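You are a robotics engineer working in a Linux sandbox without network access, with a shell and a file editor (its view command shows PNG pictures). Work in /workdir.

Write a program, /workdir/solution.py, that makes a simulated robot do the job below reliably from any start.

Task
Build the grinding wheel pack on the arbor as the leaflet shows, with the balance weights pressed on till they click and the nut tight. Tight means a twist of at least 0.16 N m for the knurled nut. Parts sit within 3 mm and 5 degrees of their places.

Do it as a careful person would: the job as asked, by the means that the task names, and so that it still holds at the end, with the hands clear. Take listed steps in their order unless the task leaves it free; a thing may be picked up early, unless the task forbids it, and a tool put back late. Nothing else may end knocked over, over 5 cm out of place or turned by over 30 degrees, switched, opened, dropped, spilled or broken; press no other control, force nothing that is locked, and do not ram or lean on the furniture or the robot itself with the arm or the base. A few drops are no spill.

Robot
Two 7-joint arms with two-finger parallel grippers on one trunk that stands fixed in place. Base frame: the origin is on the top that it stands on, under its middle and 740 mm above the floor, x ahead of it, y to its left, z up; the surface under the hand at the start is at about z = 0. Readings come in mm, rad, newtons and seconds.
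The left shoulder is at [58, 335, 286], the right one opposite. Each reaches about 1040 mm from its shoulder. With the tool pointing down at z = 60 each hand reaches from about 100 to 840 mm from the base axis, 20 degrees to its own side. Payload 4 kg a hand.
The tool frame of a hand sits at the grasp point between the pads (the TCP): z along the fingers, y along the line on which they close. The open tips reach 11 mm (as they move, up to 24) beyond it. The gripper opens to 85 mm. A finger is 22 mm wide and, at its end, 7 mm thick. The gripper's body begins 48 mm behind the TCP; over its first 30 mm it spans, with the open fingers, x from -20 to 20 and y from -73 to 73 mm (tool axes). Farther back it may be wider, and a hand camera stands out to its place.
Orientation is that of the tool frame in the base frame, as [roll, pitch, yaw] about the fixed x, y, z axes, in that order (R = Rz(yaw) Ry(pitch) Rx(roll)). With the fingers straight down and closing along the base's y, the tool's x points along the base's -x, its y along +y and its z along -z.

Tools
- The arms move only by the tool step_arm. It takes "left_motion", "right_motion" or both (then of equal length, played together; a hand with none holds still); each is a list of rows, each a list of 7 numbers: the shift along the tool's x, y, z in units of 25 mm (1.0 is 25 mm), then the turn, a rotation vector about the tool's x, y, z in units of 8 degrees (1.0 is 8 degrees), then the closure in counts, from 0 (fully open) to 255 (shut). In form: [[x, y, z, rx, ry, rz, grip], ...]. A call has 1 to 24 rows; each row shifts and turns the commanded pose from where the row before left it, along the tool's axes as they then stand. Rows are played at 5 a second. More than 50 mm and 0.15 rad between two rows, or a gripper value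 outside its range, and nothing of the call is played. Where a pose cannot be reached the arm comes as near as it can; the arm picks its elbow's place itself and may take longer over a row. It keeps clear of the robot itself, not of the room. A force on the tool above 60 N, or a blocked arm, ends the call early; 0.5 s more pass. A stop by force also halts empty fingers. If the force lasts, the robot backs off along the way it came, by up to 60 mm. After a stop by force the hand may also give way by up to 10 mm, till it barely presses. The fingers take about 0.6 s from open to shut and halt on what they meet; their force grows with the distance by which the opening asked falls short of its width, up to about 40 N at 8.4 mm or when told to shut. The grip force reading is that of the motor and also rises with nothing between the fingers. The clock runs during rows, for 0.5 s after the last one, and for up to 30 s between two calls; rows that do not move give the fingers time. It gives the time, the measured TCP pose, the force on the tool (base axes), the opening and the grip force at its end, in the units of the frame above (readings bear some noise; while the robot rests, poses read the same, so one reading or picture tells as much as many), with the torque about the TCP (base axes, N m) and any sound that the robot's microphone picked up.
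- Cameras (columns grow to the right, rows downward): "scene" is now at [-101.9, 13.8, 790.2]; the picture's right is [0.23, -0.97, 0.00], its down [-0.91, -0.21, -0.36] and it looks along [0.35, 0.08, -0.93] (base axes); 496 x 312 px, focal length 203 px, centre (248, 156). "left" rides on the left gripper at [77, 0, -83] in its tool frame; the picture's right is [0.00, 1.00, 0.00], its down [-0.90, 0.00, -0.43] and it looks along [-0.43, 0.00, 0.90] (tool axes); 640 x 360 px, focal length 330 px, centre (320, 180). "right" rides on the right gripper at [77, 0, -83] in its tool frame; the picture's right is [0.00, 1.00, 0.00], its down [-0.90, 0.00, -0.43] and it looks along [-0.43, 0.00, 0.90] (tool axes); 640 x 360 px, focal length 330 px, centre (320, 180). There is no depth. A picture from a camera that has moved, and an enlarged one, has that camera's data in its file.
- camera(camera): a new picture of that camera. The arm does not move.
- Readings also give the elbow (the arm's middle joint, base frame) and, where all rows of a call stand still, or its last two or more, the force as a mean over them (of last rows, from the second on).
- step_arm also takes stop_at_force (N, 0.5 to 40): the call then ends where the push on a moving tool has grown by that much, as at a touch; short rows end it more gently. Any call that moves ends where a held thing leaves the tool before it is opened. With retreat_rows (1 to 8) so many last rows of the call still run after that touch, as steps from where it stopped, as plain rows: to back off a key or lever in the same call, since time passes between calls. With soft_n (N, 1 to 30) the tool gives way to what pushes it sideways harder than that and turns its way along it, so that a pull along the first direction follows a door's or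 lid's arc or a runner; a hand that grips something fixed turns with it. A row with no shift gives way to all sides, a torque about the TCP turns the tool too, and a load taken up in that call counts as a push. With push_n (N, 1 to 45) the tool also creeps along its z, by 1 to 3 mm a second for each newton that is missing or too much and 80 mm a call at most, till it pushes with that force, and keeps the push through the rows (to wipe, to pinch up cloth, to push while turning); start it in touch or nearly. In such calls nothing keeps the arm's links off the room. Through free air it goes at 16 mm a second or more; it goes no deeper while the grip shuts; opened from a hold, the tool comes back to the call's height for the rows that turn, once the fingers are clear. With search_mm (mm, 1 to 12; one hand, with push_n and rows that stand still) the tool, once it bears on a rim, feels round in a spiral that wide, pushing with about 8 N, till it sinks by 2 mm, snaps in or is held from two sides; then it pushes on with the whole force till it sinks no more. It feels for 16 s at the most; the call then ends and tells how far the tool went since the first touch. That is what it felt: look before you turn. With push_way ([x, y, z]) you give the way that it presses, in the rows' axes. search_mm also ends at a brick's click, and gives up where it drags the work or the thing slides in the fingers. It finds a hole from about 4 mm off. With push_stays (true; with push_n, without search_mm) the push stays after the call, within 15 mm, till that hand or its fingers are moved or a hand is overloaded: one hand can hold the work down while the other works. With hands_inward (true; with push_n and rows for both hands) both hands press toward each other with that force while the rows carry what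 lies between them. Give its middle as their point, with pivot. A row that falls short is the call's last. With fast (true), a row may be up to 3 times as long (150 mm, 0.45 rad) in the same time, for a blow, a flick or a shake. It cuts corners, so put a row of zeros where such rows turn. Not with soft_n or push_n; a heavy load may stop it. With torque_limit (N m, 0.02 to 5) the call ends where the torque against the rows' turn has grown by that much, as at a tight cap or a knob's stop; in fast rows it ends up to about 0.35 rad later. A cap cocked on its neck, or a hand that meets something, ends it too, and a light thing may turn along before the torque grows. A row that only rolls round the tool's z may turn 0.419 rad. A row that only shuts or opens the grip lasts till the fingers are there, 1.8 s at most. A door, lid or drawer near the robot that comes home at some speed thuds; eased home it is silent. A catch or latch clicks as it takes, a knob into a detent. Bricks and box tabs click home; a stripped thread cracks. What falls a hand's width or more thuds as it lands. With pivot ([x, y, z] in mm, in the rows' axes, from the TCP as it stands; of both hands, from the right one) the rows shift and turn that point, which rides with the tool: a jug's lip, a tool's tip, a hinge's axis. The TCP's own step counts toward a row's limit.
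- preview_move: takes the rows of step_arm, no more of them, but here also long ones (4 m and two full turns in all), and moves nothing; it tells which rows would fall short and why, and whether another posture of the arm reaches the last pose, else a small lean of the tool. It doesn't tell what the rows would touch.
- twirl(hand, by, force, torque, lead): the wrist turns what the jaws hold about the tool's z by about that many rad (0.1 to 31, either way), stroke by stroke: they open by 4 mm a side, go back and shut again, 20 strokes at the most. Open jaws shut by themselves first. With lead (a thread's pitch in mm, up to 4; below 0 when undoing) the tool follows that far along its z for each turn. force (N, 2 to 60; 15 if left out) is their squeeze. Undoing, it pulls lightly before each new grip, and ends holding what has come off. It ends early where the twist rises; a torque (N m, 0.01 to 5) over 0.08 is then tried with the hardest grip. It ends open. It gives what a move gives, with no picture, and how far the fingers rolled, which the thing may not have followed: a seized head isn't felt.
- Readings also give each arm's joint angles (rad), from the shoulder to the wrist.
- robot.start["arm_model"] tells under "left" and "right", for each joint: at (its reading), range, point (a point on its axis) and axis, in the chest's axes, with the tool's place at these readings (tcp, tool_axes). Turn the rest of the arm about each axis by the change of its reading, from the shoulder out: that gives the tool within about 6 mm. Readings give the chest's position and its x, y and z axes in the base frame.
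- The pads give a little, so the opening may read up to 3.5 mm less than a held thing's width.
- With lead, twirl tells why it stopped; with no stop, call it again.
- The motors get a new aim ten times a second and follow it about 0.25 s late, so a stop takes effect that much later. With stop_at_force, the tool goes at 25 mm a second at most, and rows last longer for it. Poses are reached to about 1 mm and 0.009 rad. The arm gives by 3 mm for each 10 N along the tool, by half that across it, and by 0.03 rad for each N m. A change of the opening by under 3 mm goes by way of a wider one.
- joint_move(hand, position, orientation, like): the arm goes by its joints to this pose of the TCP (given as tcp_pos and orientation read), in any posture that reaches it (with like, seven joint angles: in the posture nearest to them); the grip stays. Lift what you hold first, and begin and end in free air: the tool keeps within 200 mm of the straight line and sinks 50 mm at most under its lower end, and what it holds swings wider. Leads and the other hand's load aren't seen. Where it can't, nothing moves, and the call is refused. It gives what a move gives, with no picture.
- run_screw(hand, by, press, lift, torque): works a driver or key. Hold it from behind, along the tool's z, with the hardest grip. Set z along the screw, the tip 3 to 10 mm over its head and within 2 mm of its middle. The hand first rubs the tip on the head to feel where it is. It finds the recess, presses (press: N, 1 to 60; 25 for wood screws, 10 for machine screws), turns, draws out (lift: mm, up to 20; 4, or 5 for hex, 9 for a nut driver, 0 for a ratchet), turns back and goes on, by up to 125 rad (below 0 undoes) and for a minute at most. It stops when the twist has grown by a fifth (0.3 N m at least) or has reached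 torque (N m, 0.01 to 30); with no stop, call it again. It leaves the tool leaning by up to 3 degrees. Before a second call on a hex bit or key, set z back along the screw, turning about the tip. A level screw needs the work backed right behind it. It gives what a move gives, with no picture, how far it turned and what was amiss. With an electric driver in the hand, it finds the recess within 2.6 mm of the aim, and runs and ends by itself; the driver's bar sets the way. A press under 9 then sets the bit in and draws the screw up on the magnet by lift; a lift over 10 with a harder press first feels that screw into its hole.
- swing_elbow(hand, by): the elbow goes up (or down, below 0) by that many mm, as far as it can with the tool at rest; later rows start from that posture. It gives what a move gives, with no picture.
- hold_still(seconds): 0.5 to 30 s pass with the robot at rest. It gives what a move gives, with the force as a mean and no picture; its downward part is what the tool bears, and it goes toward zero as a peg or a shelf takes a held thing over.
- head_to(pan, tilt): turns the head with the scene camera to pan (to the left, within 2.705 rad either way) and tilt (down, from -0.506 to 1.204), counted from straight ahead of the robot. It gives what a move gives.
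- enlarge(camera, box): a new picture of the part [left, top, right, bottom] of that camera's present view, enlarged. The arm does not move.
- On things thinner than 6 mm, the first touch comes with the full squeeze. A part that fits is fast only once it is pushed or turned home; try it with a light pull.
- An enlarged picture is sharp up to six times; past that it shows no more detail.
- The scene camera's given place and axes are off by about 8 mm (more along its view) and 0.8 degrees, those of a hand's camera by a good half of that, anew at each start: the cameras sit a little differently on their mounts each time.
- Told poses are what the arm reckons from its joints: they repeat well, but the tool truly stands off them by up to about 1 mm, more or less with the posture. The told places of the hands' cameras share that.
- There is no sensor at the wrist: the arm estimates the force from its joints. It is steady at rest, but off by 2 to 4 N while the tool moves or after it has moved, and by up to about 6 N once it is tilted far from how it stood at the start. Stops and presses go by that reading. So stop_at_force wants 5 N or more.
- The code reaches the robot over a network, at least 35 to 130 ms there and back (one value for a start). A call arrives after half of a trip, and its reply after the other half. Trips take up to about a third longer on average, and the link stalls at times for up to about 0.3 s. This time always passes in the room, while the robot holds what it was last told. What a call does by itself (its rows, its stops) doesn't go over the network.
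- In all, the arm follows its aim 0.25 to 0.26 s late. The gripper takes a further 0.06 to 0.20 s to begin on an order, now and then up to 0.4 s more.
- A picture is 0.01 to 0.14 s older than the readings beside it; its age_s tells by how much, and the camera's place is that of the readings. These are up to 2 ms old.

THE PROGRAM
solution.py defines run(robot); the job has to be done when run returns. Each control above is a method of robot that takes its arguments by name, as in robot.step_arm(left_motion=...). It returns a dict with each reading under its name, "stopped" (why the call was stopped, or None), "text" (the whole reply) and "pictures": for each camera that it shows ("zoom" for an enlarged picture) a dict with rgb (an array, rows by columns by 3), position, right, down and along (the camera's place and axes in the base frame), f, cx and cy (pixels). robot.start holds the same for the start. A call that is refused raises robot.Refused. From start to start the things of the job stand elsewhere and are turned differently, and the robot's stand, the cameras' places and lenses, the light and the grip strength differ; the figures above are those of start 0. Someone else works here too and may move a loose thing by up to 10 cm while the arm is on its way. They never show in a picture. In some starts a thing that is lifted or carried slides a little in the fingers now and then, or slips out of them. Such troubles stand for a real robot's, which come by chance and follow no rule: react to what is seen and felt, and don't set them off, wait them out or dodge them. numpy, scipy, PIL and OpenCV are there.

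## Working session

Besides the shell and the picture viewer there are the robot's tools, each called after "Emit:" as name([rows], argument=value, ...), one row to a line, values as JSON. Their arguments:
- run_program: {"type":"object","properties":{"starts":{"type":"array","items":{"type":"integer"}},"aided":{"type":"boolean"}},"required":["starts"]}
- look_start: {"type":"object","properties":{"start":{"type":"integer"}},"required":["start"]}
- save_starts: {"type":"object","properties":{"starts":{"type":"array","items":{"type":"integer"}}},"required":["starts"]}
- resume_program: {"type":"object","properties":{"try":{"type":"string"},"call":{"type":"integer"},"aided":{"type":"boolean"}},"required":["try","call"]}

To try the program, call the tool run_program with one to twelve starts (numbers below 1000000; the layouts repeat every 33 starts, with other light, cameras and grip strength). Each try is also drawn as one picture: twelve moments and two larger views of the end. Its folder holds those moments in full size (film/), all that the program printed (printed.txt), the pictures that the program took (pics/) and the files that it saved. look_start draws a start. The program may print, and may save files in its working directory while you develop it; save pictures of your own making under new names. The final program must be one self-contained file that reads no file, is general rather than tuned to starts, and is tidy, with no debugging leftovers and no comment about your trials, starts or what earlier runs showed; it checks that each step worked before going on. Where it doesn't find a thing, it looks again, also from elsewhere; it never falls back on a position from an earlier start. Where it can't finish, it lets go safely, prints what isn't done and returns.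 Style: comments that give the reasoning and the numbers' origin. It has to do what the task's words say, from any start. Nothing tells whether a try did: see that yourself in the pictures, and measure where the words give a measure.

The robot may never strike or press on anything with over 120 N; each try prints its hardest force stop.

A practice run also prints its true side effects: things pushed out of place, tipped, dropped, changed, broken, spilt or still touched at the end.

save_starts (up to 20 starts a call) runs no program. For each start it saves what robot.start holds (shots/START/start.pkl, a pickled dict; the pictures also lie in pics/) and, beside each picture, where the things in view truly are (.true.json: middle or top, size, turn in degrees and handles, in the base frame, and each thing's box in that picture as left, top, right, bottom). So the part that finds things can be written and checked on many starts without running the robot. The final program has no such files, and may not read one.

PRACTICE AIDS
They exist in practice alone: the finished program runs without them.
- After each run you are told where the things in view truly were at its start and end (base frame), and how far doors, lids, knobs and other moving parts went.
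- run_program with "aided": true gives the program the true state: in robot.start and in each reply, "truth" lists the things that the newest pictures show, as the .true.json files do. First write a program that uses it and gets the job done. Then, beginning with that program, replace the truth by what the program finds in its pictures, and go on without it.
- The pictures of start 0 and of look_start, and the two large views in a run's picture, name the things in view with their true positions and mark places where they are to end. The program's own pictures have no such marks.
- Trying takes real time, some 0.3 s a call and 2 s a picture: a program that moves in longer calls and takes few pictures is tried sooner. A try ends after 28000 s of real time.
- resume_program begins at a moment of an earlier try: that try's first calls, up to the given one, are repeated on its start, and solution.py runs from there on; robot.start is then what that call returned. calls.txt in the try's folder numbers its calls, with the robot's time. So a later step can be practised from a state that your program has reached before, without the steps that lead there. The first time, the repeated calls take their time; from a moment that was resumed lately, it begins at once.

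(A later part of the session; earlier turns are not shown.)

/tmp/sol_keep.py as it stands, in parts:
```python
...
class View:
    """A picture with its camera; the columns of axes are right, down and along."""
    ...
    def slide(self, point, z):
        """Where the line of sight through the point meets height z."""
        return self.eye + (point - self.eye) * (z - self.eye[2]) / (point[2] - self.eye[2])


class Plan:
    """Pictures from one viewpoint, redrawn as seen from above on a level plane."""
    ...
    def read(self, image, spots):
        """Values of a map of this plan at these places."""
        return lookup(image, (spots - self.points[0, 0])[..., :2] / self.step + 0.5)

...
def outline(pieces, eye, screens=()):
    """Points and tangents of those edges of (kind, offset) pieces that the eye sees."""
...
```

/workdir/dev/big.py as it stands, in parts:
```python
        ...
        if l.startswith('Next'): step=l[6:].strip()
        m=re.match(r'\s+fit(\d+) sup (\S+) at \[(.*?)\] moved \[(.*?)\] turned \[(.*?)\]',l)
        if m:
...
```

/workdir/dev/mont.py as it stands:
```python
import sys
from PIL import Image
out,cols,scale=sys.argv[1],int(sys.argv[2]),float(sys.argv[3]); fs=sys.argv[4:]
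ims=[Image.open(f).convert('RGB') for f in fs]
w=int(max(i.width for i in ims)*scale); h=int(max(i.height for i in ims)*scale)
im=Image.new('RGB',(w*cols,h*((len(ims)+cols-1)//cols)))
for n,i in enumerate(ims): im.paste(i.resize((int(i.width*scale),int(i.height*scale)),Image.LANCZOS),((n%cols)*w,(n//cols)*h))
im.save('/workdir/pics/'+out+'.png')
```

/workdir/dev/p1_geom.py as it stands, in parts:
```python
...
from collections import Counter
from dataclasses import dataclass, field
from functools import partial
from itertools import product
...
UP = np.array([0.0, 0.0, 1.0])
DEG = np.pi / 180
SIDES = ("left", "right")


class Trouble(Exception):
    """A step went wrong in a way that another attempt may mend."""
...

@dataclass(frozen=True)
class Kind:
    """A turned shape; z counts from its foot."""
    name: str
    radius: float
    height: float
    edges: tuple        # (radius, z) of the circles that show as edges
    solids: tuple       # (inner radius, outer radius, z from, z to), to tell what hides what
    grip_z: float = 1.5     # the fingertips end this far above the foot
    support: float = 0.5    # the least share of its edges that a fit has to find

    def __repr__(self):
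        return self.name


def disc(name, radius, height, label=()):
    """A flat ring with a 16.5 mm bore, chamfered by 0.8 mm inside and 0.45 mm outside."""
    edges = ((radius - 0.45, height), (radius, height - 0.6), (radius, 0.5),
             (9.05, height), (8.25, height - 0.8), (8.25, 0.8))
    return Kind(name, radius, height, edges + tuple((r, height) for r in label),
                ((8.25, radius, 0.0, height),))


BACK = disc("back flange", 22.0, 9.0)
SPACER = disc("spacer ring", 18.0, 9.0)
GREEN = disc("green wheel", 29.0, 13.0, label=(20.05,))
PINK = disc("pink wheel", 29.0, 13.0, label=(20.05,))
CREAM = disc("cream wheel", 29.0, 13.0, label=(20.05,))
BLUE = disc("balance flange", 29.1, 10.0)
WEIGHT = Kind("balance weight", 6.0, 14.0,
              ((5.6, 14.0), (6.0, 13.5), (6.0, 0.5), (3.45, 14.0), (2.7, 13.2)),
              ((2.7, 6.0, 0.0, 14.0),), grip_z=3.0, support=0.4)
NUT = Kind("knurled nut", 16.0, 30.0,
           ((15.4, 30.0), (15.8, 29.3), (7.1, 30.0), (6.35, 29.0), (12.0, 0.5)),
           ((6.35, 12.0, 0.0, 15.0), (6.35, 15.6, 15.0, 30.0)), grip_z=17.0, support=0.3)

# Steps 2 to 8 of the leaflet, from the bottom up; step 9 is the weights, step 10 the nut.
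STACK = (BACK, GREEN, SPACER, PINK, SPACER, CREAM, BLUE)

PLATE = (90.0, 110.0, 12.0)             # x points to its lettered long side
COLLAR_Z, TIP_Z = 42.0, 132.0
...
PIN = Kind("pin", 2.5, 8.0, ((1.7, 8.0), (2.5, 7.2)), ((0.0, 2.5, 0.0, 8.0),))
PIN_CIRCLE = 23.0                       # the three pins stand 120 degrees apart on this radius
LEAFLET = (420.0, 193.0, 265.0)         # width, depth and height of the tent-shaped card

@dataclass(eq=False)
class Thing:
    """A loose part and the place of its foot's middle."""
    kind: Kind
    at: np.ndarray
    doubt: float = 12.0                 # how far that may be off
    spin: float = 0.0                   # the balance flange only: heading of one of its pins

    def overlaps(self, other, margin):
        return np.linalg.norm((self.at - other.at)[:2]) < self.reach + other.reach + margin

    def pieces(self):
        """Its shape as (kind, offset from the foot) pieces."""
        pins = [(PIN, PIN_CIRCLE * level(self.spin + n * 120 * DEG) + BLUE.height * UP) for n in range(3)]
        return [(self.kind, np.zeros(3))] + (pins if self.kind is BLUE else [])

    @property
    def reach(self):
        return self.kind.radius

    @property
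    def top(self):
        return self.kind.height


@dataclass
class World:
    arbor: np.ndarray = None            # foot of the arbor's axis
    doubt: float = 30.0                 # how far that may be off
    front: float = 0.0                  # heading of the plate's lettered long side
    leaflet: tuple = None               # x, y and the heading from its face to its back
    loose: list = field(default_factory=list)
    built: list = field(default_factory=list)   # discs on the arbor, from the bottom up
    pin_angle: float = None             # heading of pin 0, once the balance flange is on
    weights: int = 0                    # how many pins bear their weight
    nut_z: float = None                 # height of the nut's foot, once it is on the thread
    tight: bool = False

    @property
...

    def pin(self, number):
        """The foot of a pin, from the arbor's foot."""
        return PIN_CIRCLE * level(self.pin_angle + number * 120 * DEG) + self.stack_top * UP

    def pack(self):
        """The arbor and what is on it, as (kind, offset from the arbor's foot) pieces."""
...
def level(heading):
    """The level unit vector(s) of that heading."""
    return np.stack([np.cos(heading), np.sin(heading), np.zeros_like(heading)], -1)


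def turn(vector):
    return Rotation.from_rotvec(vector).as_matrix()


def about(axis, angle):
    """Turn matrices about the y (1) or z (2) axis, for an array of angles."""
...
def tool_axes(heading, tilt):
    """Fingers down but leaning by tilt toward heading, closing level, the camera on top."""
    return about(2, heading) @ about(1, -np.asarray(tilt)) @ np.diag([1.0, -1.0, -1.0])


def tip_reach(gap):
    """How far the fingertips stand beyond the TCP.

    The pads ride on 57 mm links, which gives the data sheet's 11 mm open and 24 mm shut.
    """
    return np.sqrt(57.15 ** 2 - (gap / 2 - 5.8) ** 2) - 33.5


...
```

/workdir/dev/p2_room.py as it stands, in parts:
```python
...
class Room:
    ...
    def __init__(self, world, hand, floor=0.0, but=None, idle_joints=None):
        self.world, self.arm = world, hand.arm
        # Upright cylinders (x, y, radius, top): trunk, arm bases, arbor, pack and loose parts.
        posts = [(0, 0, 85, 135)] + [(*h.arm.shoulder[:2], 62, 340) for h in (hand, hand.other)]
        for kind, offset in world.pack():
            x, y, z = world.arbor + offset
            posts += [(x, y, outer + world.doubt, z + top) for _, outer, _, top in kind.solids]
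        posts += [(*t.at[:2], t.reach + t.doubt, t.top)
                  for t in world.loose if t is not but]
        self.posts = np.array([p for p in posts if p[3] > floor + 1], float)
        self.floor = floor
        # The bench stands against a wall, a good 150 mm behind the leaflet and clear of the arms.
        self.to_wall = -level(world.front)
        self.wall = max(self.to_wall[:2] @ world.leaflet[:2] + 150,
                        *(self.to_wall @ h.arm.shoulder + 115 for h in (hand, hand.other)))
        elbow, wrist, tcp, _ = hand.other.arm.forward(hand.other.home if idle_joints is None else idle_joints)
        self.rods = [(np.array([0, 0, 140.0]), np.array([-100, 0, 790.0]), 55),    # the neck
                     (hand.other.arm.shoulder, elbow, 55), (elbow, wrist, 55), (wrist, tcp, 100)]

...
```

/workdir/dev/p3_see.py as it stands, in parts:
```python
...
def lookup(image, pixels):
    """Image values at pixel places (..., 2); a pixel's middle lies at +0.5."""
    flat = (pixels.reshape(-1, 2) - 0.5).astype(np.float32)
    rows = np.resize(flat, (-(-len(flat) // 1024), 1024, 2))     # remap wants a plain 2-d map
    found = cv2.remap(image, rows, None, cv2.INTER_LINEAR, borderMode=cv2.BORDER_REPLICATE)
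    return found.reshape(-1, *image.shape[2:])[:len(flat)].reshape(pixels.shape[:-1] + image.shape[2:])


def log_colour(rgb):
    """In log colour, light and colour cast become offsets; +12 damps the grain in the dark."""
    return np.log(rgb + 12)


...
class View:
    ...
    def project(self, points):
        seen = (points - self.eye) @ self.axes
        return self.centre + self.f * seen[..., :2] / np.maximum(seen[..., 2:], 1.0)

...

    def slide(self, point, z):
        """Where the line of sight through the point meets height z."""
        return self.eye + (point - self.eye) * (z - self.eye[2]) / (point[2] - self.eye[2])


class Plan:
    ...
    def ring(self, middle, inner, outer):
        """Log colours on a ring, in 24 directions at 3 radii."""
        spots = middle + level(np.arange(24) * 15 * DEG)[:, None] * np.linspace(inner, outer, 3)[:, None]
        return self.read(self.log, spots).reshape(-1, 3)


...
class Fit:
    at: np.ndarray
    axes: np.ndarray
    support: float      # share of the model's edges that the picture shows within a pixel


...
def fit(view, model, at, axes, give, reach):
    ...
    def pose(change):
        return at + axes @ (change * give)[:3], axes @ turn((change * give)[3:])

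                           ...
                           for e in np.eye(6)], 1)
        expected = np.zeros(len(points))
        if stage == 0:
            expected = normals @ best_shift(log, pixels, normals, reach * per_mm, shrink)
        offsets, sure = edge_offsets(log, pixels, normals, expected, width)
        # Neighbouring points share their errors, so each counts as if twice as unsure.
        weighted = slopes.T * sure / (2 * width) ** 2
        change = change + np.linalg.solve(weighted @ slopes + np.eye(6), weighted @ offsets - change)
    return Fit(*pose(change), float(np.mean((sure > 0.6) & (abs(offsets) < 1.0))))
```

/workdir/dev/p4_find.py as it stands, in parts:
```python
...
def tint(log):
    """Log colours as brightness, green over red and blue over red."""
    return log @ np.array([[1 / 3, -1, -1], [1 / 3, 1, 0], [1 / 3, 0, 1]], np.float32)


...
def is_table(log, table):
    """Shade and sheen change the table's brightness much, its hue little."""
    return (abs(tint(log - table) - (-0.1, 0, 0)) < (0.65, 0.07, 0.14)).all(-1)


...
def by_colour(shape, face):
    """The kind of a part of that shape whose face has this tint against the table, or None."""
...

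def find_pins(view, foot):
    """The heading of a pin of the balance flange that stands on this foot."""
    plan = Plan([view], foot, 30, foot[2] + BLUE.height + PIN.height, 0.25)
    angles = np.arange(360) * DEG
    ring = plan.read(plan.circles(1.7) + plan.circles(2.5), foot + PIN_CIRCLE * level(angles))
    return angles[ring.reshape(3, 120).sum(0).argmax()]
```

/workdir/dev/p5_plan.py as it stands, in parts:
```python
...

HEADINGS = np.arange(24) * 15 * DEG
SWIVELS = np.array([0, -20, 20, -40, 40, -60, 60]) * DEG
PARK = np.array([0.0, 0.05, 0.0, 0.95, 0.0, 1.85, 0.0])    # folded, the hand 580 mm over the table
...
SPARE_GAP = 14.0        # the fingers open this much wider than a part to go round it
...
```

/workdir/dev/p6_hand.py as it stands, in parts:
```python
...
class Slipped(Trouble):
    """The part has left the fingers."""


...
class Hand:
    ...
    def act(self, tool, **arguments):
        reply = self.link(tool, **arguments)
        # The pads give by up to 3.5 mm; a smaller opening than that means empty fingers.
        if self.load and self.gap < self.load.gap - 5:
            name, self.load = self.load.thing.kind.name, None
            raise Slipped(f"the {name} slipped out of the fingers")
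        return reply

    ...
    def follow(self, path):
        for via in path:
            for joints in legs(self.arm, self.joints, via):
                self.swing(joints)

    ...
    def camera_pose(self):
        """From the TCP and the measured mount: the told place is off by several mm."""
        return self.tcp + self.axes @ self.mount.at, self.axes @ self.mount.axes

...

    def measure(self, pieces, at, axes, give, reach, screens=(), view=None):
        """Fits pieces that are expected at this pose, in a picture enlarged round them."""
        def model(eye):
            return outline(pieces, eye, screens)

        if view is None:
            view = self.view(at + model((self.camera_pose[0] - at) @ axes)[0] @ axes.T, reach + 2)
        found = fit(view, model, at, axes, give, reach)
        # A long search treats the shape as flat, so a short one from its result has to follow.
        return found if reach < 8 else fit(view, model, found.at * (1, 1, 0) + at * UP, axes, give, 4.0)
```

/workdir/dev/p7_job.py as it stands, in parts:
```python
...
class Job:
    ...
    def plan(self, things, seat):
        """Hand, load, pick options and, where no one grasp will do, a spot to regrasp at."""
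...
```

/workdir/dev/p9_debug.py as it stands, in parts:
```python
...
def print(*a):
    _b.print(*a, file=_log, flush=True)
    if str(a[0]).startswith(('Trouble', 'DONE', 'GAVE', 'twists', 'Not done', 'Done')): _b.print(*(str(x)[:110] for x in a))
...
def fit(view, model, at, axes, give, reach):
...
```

```bash
cd /workdir; ls runs/025_start8/pics | sed -n '95,115p' | tr '\n' ' '; python3 dev/mont.py m 2 0.8 runs/025_start8/fit083.jpg runs/025_start8/fit086.jpg runs/025_start17/fit011.jpg runs/025_start17/fit010.jpg; python3 - <<'EOF'
import pickle,glob
for s in range(33):
    try: d=pickle.load(open(f'/workdir/shots/{s}/start.pkl','rb'))
    except Exception as e: print(s,'none'); continue
    print(s,[ (d[k+'_tcp_pos'], [round(x,1) for x in d[k+'_joint angles']]) for k in ('left','right')]) if s in (9,14,1,5,20,25) else None
EOF
```

```text
102_zoom.json 102_zoom.png 107_zoom.json 107_zoom.png 112_right.json 112_right.png 113_zoom.json 113_zoom.png 117_zoom.json 117_zoom.png 120_zoom.json 120_zoom.png 123_zoom.json 123_zoom.png 124_zoom.json 124_zoom.png 126_zoom.json 126_zoom.png 131_zoom.json 131_zoom.png 134_right.json 1 [([413.6, 200.4, 375.4], [-0.2, 0.2, -0.7, 1.5, 0.1, 1.5, 2.7]), ([430.5, -161.7, 335.0], [-0.2, 0.3, -0.8, 1.5, 0.2, 1.4, 2.5])]
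5 [([451.3, -84.1, 277.5], [0.8, 0.7, -0.1, 1.0, 0.0, 1.5, 2.3]), ([470.1, -540.1, 327.0], [0.0, 0.4, 0.8, 1.4, -0.3, 1.5, -2.4])]
9 [([457.7, -44.6, 407.7], [0.8, 0.6, 0.1, 0.7, -0.0, 1.9, 2.4]), ([449.5, -580.2, 310.7], [-0.2, 0.4, 0.6, 1.4, -0.2, 1.4, -2.4])]
14 [([539.5, -65.9, 311.2], [0.6, 0.8, -0.3, 0.6, 0.2, 1.7, 2.4]), ([375.6, -577.7, 348.9], [-0.4, 0.2, 0.3, 1.5, -0.1, 1.4, -2.4])]
20 [([541.4, -45.7, 301.8], [0.6, 0.8, -0.2, 0.7, 0.1, 1.7, 2.4]), ([356.3, -536.7, 356.8], [-0.3, 0.1, 0.4, 1.6, -0.0, 1.5, -2.5])]
25 [([539.0, -68.2, 322.4], [0.6, 0.9, -0.3, 0.5, 0.2, 1.8, 2.4]), ([426.0, -654.9, 304.0], [-0.5, 0.5, 0.4, 1.3, -0.2, 1.4, -2.3])]
```

View /workdir/pics/m.png

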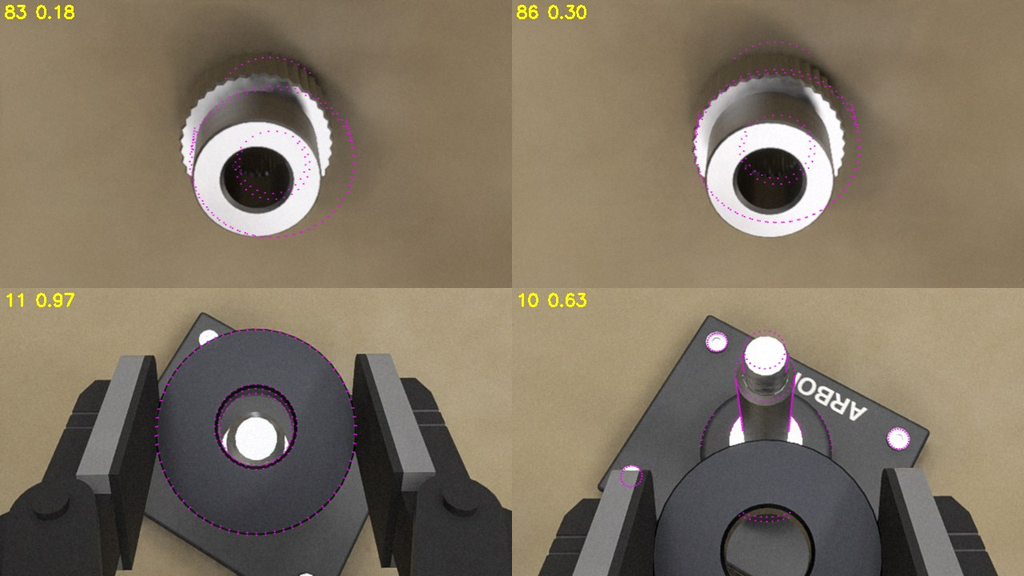

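```bash
cd /workdir; cat dev/tl.py; python3 - <<'EOF'
import pickle,re,glob
exec(open('/workdir/dev/tl.py').read())
d=pickle.load(open('runs/025_start8/fit083.pkl','rb'))
v=View(d['rgb'].astype(np.float32),d['eye'],d['axes'],d['f'],d['centre'])
K=Kind('n',16,30,((12,0),(6.8,0)),NUT.solids)
f=fit(v,lambda e: outline([(K,np.zeros(3))],e),np.array([248,3,30.]),about(1,np.pi),[5,5,.01,.002,.002,1e-6],6); print(f.at,f.support)
for z in (30,15):
    p=Plan([v],f.at,22,z,0.1)
    rs=np.arange(4,19,.1); a=np.arange(180)*2*DEG
    sp=f.at+rs[:,None,None]*level(a)
    sc=(p.read(p.cos,sp)*np.cos(2*a)+p.read(p.sin,sp)*np.sin(2*a)).mean(1)
    print(z,[(round(r,1),round(float(s),2)) for i,(r,s) in enumerate(zip(rs,sc)) if 0<i<len(rs)-1 and s>sc[i-1] and s>=sc[i+1] and s>.15])
# support of the post-placement checks
out={}
for fn in glob.glob('runs/025*/log.txt'):
    L=open(fn).read().split('\n')
    for i,l in enumerate(L):
        if l.startswith('Next') and L[i-1].startswith('   fit') :
            m=re.search(r'sup (\S+) at \[(.*?)\] moved \[(.*?)\]',L[i-1]); z=round(float(m[2].split()[2])-float(m[3].split()[2]))
            out.setdefault(z,[]).append((float(m[1]),round(float(m[3].split()[2]),1)))
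for k in sorted(out): print(k,out[k])
EOF
```

```text
import pickle, json, sys, glob
from PIL import Image
for f in ('p1_geom.py','p2_room.py','p3_see.py','p4_find.py','p5_plan.py','p6_hand.py','p7_job.py'):
    try: src=open('/workdir/dev/'+f).read()
    except FileNotFoundError: continue
    exec(compile(src,f,'exec'))
np.set_printoptions(precision=2,suppress=True,linewidth=170)
NAMES=['back','green','spacer','pink','spacer','cream','blue']
def truth(s,extra=()):
    th=[]
    for c in ('scene','left','right'):
        for t in json.load(open(f'/workdir/shots/{s%33}/pics/000_{c}.true.json'))['things']:
            if not any(t['centre']==y['centre'] for y in th): th.append(t)
    for t in extra:
        if not any(t['centre']==y['centre'] for y in th): th.append(t)
    out=[];w=0;leaf=None
    for t in th:
        n=t['name']
        if n=='leaflet': leaf=(t['centre'][0],t['centre'][1],np.radians(t['yaw']+90)); continue
        k={'back flange':BACK,'spacer ring':SPACER,'balance flange':BLUE,'balance weight':WEIGHT,'knurled nut':NUT}.get(n)
        if k is None: k=(GREEN,PINK,CREAM)[w]; w+=1
        out.append(Thing(k,np.array([*t['centre'][:2],0.])))
    return out,leaf
def surveys():
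    for f in sorted(glob.glob('/workdir/runs/009*/survey.pkl')):
        s=int(f.split('start')[1].split('/')[0]); d=pickle.load(open(f,'rb')); yield s,d,truth(s,d['truth'])
def overlay(view,pts,name=None,col=(255,0,255)):
    im=cv2.resize(view.rgb.astype(np.uint8),None,fx=2,fy=2,interpolation=cv2.INTER_CUBIC)
    for u,v in view.project(pts)*2-.5:
        if abs(u)<1e4 and abs(v)<1e4: cv2.circle(im,(int(u*16),int(v*16)),16,col,-1,cv2.LINE_AA,4)
    if name: Image.fromarray(im).save(name)
    return im
def L(d,n): return pickle.load(open(f'/workdir/runs/{d}/{n}.pkl','rb'))
[248.75   3.08  30.  ] 0.6396396396396397
30 [(np.float64(6.2), 0.71), (np.float64(7.1), 0.99), (np.float64(12.1), 0.99)]
15 [(np.float64(6.4), 0.25), (np.float64(12.7), 0.53), (np.float64(13.6), 0.25), (np.float64(14.3), 0.2), (np.float64(15.6), 0.39)]
0 [(0.83, 0.5), (0.81, 0.6), (0.86, 0.5), (0.93, 0.4), (0.91, 0.5), (0.89, 0.3), (0.87, -0.0), (0.82, 0.4), (0.8, 0.9), (0.82, 0.6)]
42 [(1.0, -0.1), (0.82, -0.2), (0.98, 0.1), (0.96, -0.4), (0.96, -0.1), (0.95, 1.1), (0.85, 1.0), (0.95, 0.2), (0.98, -0.1), (0.89, -0.3)]
51 [(0.78, 1.1), (0.81, 1.4), (0.87, 1.0), (0.91, -0.2), (0.88, 0.6), (0.89, 1.1), (0.83, 1.6), (0.83, 0.5), (0.8, 1.0), (0.82, 0.8)]
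64 [(0.97, 0.4), (0.94, 0.1), (0.98, 0.2), (0.99, -0.1), (0.93, 0.3), (1.0, 0.1), (0.99, 0.5), (0.99, -0.4), (0.88, 0.0), (0.96, -0.2)]
73 [(0.81, 1.4), (0.76, 1.9), (0.81, 1.4), (0.92, 0.6), (0.79, 1.3), (0.84, 1.3), (0.81, 1.6), (0.78, 1.3), (0.7, 1.4), (0.72, 1.2)]
86 [(0.91, 0.2), (0.93, 0.1), (0.99, 0.4), (0.93, -0.5), (0.95, 0.2), (0.99, 0.0), (0.98, 0.5), (0.91, 0.1), (0.92, -0.1), (0.92, 0.1)]
95 [(0.78, 1.3), (0.75, 1.5), (0.81, 1.0), (0.92, -0.1), (0.81, 0.5), (0.83, 1.8), (0.82, 1.3), (0.75, 1.0), (0.73, 0.9), (0.79, 0.9)]
108 [(0.94, -0.2), (0.88, 0.0), (0.95, 0.0), (0.91, -0.4), (0.89, 0.1), (0.97, -0.0), (0.9, 0.9), (0.94, -0.3), (0.96, -0.1), (0.92, -0.6)]
```

```bash
cd /workdir; cat > dev/t21.py <<'EOF'
import pickle,re,glob
exec(open('/workdir/dev/tl.py').read())
# collect the close looks at loose parts
rows=[]
for fn in sorted(glob.glob('runs/025*/log.txt')):
    kind=None
    for l in open(fn):
        m=re.match(r'   plan \w+ (\w+ \w+)',l)
        if m: kind=m[1]
        m=re.match(r'   fit(\d+) sup (\S+) at \[(.*?)\]',l)
        if m:
            d=pickle.load(open(fn.replace('log.txt',f'fit{m[1]}.pkl'),'rb'))
            if d['give'][3]==0.002 and d['reach']<8: rows.append((kind,float(m[2]),np.array(m[3].split(),float),fn.replace('log.txt',f'fit{m[1]}.pkl')))
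pickle.dump(rows,open('dev/loose_rows.pkl','wb'))
KINDS={k.name:k for k in (*STACK,WEIGHT,NUT)}
for name,k in KINDS.items():
    R=[r for r in rows if r[0]==name and r[1]>.45]
    print(name,len(R),'sup',np.percentile([r[1] for r in R],[0,10,50]),'z',np.percentile([r[2][2] for r in R],[0,50,100]))
    acc=0
    rs=np.arange(1.5,k.radius+2,.05); a=np.arange(180)*2*DEG
    for r in R[:16]:
        d=pickle.load(open(r[3],'rb')); v=View(d['rgb'].astype(np.float32),d['eye'],d['axes'],d['f'],d['centre'])
        top=v.slide(r[2]+k.height*UP,k.height)
        p=Plan([v],top,k.radius+4,k.height,0.1)
        sp=top+rs[:,None,None]*level(a)
        acc=acc+(p.read(p.cos,sp)*np.cos(2*a)+p.read(p.sin,sp)*np.sin(2*a)).mean(1)/16
    print('   ',[(round(float(r),2),round(float(s),2)) for i,(r,s) in enumerate(zip(rs,acc)) if 0<i<len(rs)-1 and s>acc[i-1] and s>=acc[i+1] and s>.2])
EOF
python3 dev/t21.py
```

```text
back flange 23 sup [0.92 0.94 0.98] z [-1.05 -0.33  1.08]
    [(6.05, 0.25), (8.3, 0.93), (9.05, 0.98), (21.55, 0.95), (21.95, 0.95), (23.2, 0.21)]
green wheel 23 sup [0.83 0.85 0.88] z [-0.28  0.5   1.79]
    [(6.95, 0.27), (8.2, 0.83), (9.4, 0.98), (20.15, 0.97), (28.95, 0.79)]
spacer ring 42 sup [0.65 0.84 0.94] z [-0.51  0.17  0.97]
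    [(7.3, 0.33), (8.2, 0.76), (9.05, 0.98), (17.6, 0.97), (19.0, 0.2)]
pink wheel 22 sup [0.68 0.74 0.8 ] z [0.04 0.41 1.77]
    [(6.8, 0.32), (8.25, 0.97), (9.4, 0.97), (20.15, 0.96), (28.6, 0.7), (29.0, 0.73)]
cream wheel 23 sup [0.65 0.72 0.79] z [0.2  0.79 2.04]
    [(8.2, 0.96), (9.15, 0.75), (20.1, 0.43), (29.0, 0.89)]
balance flange 24 sup [0.89 0.93 0.96] z [-1.03 -0.19  0.56]
    [(6.85, 0.25), (8.2, 0.9), (9.05, 0.95), (28.6, 0.89), (28.95, 0.88)]
balance weight 60 sup [0.69 0.81 0.9 ] z [-0.23 -0.1   0.09]
    [(2.65, 0.9), (3.45, 0.96), (5.5, 0.96), (6.0, 0.97), (6.9, 0.21)]
knurled nut 21 sup [0.63 0.67 0.75] z [-0.78 -0.24  0.27]
    [(5.75, 0.27), (7.15, 0.74), (15.3, 0.52)]
```

```bash
cd /workdir; mkdir -p dev/v1; cp dev/p*.py dev/v1/; python3 - <<'EOF'
def sub(s,a,b):
    assert s.count(a)==1,(s.count(a),a)
    return s.replace(a,b)
def cut(s,a,b,new):
    i=s.index(a); j=s.index(b,i) if b else len(s)
    return s[:i]+new+s[j:]

p='dev/p1_geom.py'; s=open(p).read()
s=sub(s,"from dataclasses import dataclass, field\n","from dataclasses import dataclass, field, replace\n")
s=sub(s,"""    support: float = 0.5    # the least share of its edges that a fit has to find
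""","""    support: float = 0.5    # the least share of its edges that a fit has to find
    two_way: bool = True    # both ends are alike
""")
s=cut(s,"def disc(name","# Steps 2 to 8",'''def ring(name, radius, height, bore=8.25, mouth=9.05, label=(), **more):
    """A ring whose bore widens to the mouth and whose rims are chamfered by 0.45 mm."""
    face = [(radius - 0.45, 0.0), (radius, 0.55), (mouth, 0.0), (bore, 0.8)] + [(r, 0.0) for r in label]
    return Kind(name, radius, height, tuple(face + [(r, height - z) for r, z in face]),
                ((bore, radius, 0.0, height),), **more)


BACK = ring("back flange", 22.0, 9.0)
SPACER = ring("spacer ring", 18.0, 9.0)
GREEN, PINK, CREAM = (ring(colour + " wheel", 29.15, 13.0, mouth=9.35, label=[20.15])
                      for colour in ("green", "pink", "cream"))
BLUE = ring("balance flange", 29.05, 10.0, two_way=False)
WEIGHT = ring("balance weight", 6.0, 14.0, bore=2.7, mouth=3.45, grip_z=3.0, support=0.4)
NUT = Kind("knurled nut", 16.0, 30.0,
           ((15.4, 30.0), (15.8, 29.3), (7.1, 30.0), (6.35, 29.0), (15.6, 15.0), (12.0, 0.2), (7.1, 0.0), (6.35, 1.0)),
           ((6.35, 12.0, 0.0, 15.0), (6.35, 15.6, 15.0, 30.0)), grip_z=17.0, support=0.35, two_way=False)

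''')
s=cut(s,"@dataclass(eq=False)\nclass Thing","@dataclass\nclass World",'''@dataclass(eq=False)
class Thing:
    """A loose part: the middle of its foot, and its own axes with z from foot to top."""
    kind: Kind
    at: np.ndarray
    doubt: float = 12.0                 # how far its place may be off
    spin: float = 0.0                   # the balance flange only: heading of a pin in its own axes
    axes: np.ndarray = field(default_factory=partial(np.eye, 3))

    @classmethod
    def resting(cls, kind, spot, lean=0.0, heading=0.0, spin=0.0):
        """A part with its middle over the spot and its lowest point at the spot's height."""
        thing = cls(kind, np.zeros(3), 3.0, spin, about(2, heading) @ about(1, lean))
        thing.at = spot - (*thing.middle[:2], thing.floor)
        return thing

    hull = property(lambda self: self.at + rims(self.pieces()) @ self.axes.T)
    middle = property(lambda self: self.at + self.axes[:, 2] * self.kind.height / 2)
    reach = property(lambda self: np.linalg.norm((self.hull - self.middle)[:, :2], axis=1).max())
    floor = property(lambda self: self.hull[:, 2].min())
    top = property(lambda self: self.hull[:, 2].max())
    lean = property(lambda self: np.arccos(self.axes[2, 2].clip(-1, 1)))

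    def overlaps(self, other, margin):
        apart = np.linalg.norm((self.middle - other.middle)[:2])
        return apart < self.kind.radius + other.kind.radius + margin

    def pieces(self):
        """Its shape as (kind, offset from the foot) pieces."""
        pins = PIN_CIRCLE * level(self.spin + THIRDS) + BLUE.height * UP if self.kind is BLUE else ()
        return [(self.kind, np.zeros(3))] + [(PIN, pin) for pin in pins]

    def spin_in(self, axes):
        """The heading of its pin in other axes."""
        return heading_of(self.axes @ level(self.spin) @ axes)


''')
s=sub(s,'''DEG = np.pi / 180
''','''DEG = np.pi / 180
HEADINGS = np.arange(24) * 15 * DEG
THIRDS = np.arange(3) * 120 * DEG
STILL = 1e-6    # the give of a freedom that a fit is not to use
''')
s=sub(s,"level(self.pin_angle + number * 120 * DEG)","level(self.pin_angle + THIRDS[number])")
s=sub(s,'''    def pin(self, number):''','''    def hulls(self):
        """Point sets that enclose all that is known to stand on the table."""
        width, depth, height = LEAFLET
        tent = [(x * depth / 2, y * width / 2, height * (x == 0)) for x in (-1, 0, 1) for y in (-1, 1)]
        plate = np.array(list(product((-0.5, 0.5), (-0.5, 0.5), (0, 1)))) * PLATE
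        return [(*self.leaflet[:2], 0) + tent @ about(2, self.leaflet[2]).T,
                self.arbor + plate @ about(2, self.front).T, self.arbor + rims(self.pack()[:1] + self.pack()[5:]),
                *(thing.hull for thing in self.loose)]

    def missing(self, kind):
        """How many parts of a kind are neither on the arbor nor known to lie about."""
        wanted = STACK[len(self.built):] + (WEIGHT,) * (3 - self.weights) + (NUT,) * (self.nut_z is None)
        return wanted.count(kind) - sum(thing.kind is kind for thing in self.loose)

    def pin(self, number):''')
s=sub(s,'''def turn(vector):''','''def heading_of(vector):
    return np.arctan2(vector[1], vector[0])


def rims(pieces):
    """Points on the rims of (kind, offset) pieces."""
    circle = level(HEADINGS)
    return np.vstack([offset + outer * circle + z * UP
                      for kind, offset in pieces for _, outer, *ends in kind.solids for z in ends])


def turn(vector):''')
open(p,'w').write(s)

p='dev/p2_room.py'; s=open(p).read()
s=sub(s,'''        posts += [(*t.at[:2], t.reach + t.doubt, t.top)
                  for t in world.loose if t is not but]
        self.posts = np.array([p for p in posts if p[3] > floor + 1], float)
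        self.floor = floor
''','''        posts += [(*t.middle[:2], t.reach + t.doubt, t.top) for t in world.loose if t is not but]
        self.floor = floor + 3      # a measured floor may be that far off
        self.posts = np.array([p for p in posts if p[3] > self.floor], float)
''')
open(p,'w').write(s)

p='dev/p3_see.py'; s=open(p).read()
s=sub(s,'''    def slide(self, point, z):
        """Where the line of sight through the point meets height z."""
        return self.eye + (point - self.eye) * (z - self.eye[2]) / (point[2] - self.eye[2])
''','''    def slide(self, points, z):
        """Where the lines of sight through the points meet height z."""
        return self.eye + (points - self.eye) * (z - self.eye[2]) / (points[..., 2:] - self.eye[2])
''')
s=sub(s,"level(np.arange(24) * 15 * DEG)[:, None]","level(HEADINGS)[:, None]")
s=sub(s,'''    support: float      # share of the model's edges that the picture shows within a pixel
''','''    support: float      # share of the model's edge points that the picture shows within a pixel
    count: int = 0      # of the model's edge points in view

    @property
    def score(self):
        """Compares different models: a point that is found counts for one, a missed one against."""
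        return self.count * (2 * self.support - 1) if self.count else -np.inf
''')
s=sub(s,"float(np.mean((sure > 0.6) & (abs(offsets) < 1.0))))","float(np.mean((sure > 0.6) & (abs(offsets) < 1.0))), len(points))")
open(p,'w').write(s)

p='dev/p4_find.py'; s=open(p).read()
s=cut(s,"def find_pins",None,'''def odd_patches(plan, table, hulls):
    """(area, place) of each patch that is neither table nor one of the known hulls."""
    odd = cv2.morphologyEx((plan.seen & ~is_table(plan.log, table)).astype(np.uint8), cv2.MORPH_CLOSE, np.ones((3, 3)))
    corner = plan.points[0, 0]
    for hull in hulls:
        shape = cv2.convexHull(((plan.view.slide(hull, corner[2]) - corner)[:, 1::-1] / plan.step).astype(np.int32))
        cv2.fillConvexPoly(odd, shape[..., ::-1].copy(), 0)
        cv2.polylines(odd, [shape[..., ::-1].copy()], True, 0, 8)
    _, _, stats, middles = cv2.connectedComponentsWithStats(cv2.morphologyEx(odd, cv2.MORPH_OPEN, np.ones((4, 4))))
    return [(area * plan.step ** 2, corner + np.append(middle * plan.step, 0))
            for area, middle in zip(stats[1:, cv2.CC_STAT_AREA], middles[1:])]


def fit_thing(view, thing, give, reach):
    """The part as fitted, and the fit; give counts along and about the base axes, through its middle."""
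    pieces, foot = thing.pieces(), thing.at - thing.middle

    def model(eye):
        points, tangents = outline(pieces, (eye - foot) @ thing.axes)
        return foot + points @ thing.axes.T, tangents @ thing.axes.T

    found = fit(view, model, thing.middle, np.eye(3), give, reach)
    return replace(thing, at=found.at + found.axes @ foot, axes=found.axes @ thing.axes), found


def settle(thing, view):
    """A fitted part in its plainest form: square if nearly so, on the table if nearly so."""
    axis, kind = thing.axes[:, 2], thing.kind
    if kind.two_way and axis[2] < 0:
        axis = -axis
    # A part that leans on the lowest neighbour, a 9 mm ring, still rises by 9 mm across its width.
    lean = np.arccos(axis[2].clip(-1, 1))
    if 2 * kind.radius * np.sin(lean) < 4.5:
        axis, lean = UP, np.pi * (axis[2] < 0)
    plain = Thing.resting(kind, np.zeros(3), lean, heading_of(axis))
    plain.spin = thing.spin_in(plain.axes)
    # The distance comes from the size alone, which is good to some 0.15 mm on the radius.
    on_table = view.slide(thing.middle, plain.middle[2])
    near = np.linalg.norm(on_table - thing.middle) < 2 + 0.15 * np.linalg.norm(on_table - view.eye) / kind.radius
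    plain.at += (on_table if near else thing.middle) - plain.middle
    return plain


def has_colour(view, thing, table):
    """Whether the band inside the part's outline has the colour of its kind."""
    middle = view.project(thing.middle)
    border = cv2.convexHull(view.project(thing.hull).astype(np.float32))[:, 0]
    band = lookup(log_colour(view.rgb), middle + (border - middle) * np.array([0.75, 0.82, 0.9])[:, None, None])
    face = tint(np.median(band, axis=(0, 1)) - table)
    if thing.kind.radius > BACK.radius:
        return by_colour(GREEN, face) is thing.kind
    return (face[2] < -0.1) == (thing.kind is WEIGHT)      # the other small parts differ in shape


def find_pose(view, guess, reach):
    """The part as it rests near the guess, and its fit; one that has fallen may lie any way."""
    kind, spot = guess.kind, np.append(guess.middle[:2], guess.floor)
    give = [reach, reach, 3, 0.15, 0.15, 0.15]

    def best(things, give, reach):
        return max((fit_thing(view, thing, give, reach) for thing in things), key=lambda entry: entry[1].score)

    # The flange's pins would multiply the poses to try, so its body is fitted first.
    body = replace(kind) if kind is BLUE else kind
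    thing, found = best([replace(guess, kind=body)], give, reach)
    if found.support < 0.8:
        leans = (25, 55, 90) if kind.radius > kind.height else (90,)
        poses = [(0, 0), (180, 0), *product(leans, range(0, 360, 20))]
        others = [Thing.resting(body, spot, *np.radians(pose)) for pose in poses]
        thing, found = best([thing, *others], give, reach)
    tries = [replace(thing, kind=kind)]
    if kind is BLUE:
        tries.append(replace(tries[0], at=2 * thing.middle - thing.at, axes=thing.axes @ about(1, np.pi)))
        tries = [replace(face, spin=spin) for face in tries for spin in np.arange(12) * 10 * DEG]
    # A long search treats the shape as flat, so a short one from its result has to follow.
    thing, found = best(tries, [2, 2, 3, 0.05, 0.05, 0.1], 1.0)
    return settle(thing, view), found
''')
open(p,'w').write(s)

p='dev/p5_plan.py'; s=open(p).read()
s=sub(s,"HEADINGS = np.arange(24) * 15 * DEG\n","")
s=cut(s,"@dataclass\nclass Load","    @property\n    def gap",'''@dataclass
class Load:
    """A part in the fingers: its foot and its axes in the tool frame."""
    thing: Thing
    at: np.ndarray
    axes: np.ndarray
    rest: float = None      # if it can't go to its seat in this grasp: the lean to set it down at

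    @classmethod
    def planned(cls, thing, tilt, rest=None):
        """The grasp at this tilt from its axis, with the pads' lowest corner at the kind's grip_z."""
        tip, axes = tip_reach(2 * thing.kind.radius), tool_axes(0.0, tilt).T
        up, corner = axes[:, 2], np.array([-11.0, 0.0, tip])
        # Only the low corner of a leaning pad reaches a flat part, so the part's axis goes there.
        through = np.array([-5.7 * min(1.0, tilt / (25 * DEG)), 0.0, tip - 5.3])
        return cls(thing, through + up * ((corner - through) @ up - thing.kind.grip_z), axes, rest)

    @classmethod
    def turning(cls, thing, tilt, rest):
        """A grasp in which the part can rest on its side and on the end that the fingers point to."""
        kind, axes = thing.kind, tool_axes(0.0, tilt)
        way, corner = axes[:, 2], 11 * abs(axes[:, 0])
        # The middle of the pads' front edge goes 8 mm past the middle of the widest stretch,
        # unless a corner would then come within 1 mm of the table in either pose.  That leaves
        # too little of a weight to hold, so it is let fall for the last 3 mm as it is stood up.
        edge = np.mean(kind.solids[-1][2:]) * UP + 8 * way
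        clear = -3.0 if kind is WEIGHT else 1.0
        for axis, sign, limit in ((0, -1, kind.radius - 1), (0, 1, kind.radius - 1),
                                  (2, -1, -clear), (2, 1, rims(thing.pieces())[:, 2].max() - clear)):
            if sign * way[axis] > 0.1:
                edge[axis] = sign * min(sign * edge[axis], limit - corner[axis])
        return cls(thing, tip_reach(2 * kind.radius) * UP - edge @ axes, axes.T, rest)

    def poses(self, feet, frames):
        """TCP places and tool axes that give the part these feet and axes."""
        axes = frames @ self.axes.T
        return feet - axes @ self.at, axes

    def upright(self, feet, headings):
        return self.poses(feet, about(2, headings))

    def picks(self, headings):
        """TCP places and tool axes round the part as it lies, and how far its floor has raised them."""
        thing, half = self.thing, (self.gap + SPARE_GAP) / 2 + 7
        tcp, axes = self.poses(thing.at, thing.axes @ about(2, headings))
        lowest = tcp[..., 2] + axes[..., 2, 2] * tip_reach(self.gap) - abs(axes[..., 2, :2]) @ (11, half)
        raised = np.maximum(thing.floor + 0.8 - lowest, 0)
        return tcp + raised[..., None] * UP, axes, raised

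''')
open(p,'w').write(s)

p='dev/p6_hand.py'; s=open(p).read()
s=sub(s,'''    """The part has left the fingers."""
''','''    """The part has left the fingers somewhere over the spot."""

    def __init__(self, kind, spot):
        super().__init__(f"the {kind.name} slipped out of the fingers")
        self.kind, self.spot = kind, spot
''')
s=sub(s,'''        reply = self.link(tool, **arguments)
        # The pads''','''        start, reply = self.tcp, self.link(tool, **arguments)
        # The pads''')
s=sub(s,'''            name, self.load = self.load.thing.kind.name, None
            raise Slipped(f"the {name} slipped out of the fingers")
''','''            kind, self.load = self.load.thing.kind, None
            raise Slipped(kind, (start + self.tcp) / 2 * (1, 1, 0))
''')
s=cut(s,"    def measure(self",None,'''    def view_of(self, thing, reach):
        """A picture of all the space that a part may fill, however it lies."""
        size = np.hypot(thing.kind.radius, thing.kind.height / 2)
        return self.view(thing.middle + size * np.vstack([level(HEADINGS), UP, -UP]), reach + 2)

    def measure(self, pieces, at, axes, give, reach, screens=()):
        """Fits pieces that are expected at this pose, in a picture enlarged round them."""
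        def model(eye):
            return outline(pieces, eye, screens)

        view = self.view(at + model((self.camera_pose[0] - at) @ axes)[0] @ axes.T, reach + 2)
        fits = [fit(view, model, at, axes, give, reach)]
        if reach > 8:   # a long search treats the shape as flat, so a short one from its result follows
            fits.append(fit(view, model, fits[0].at * (1, 1, 0) + at * UP, axes, give, 4.0))
        return max(fits, key=lambda found: found.support)
''')
open(p,'w').write(s)
EOF
```

```text
(no output)
```

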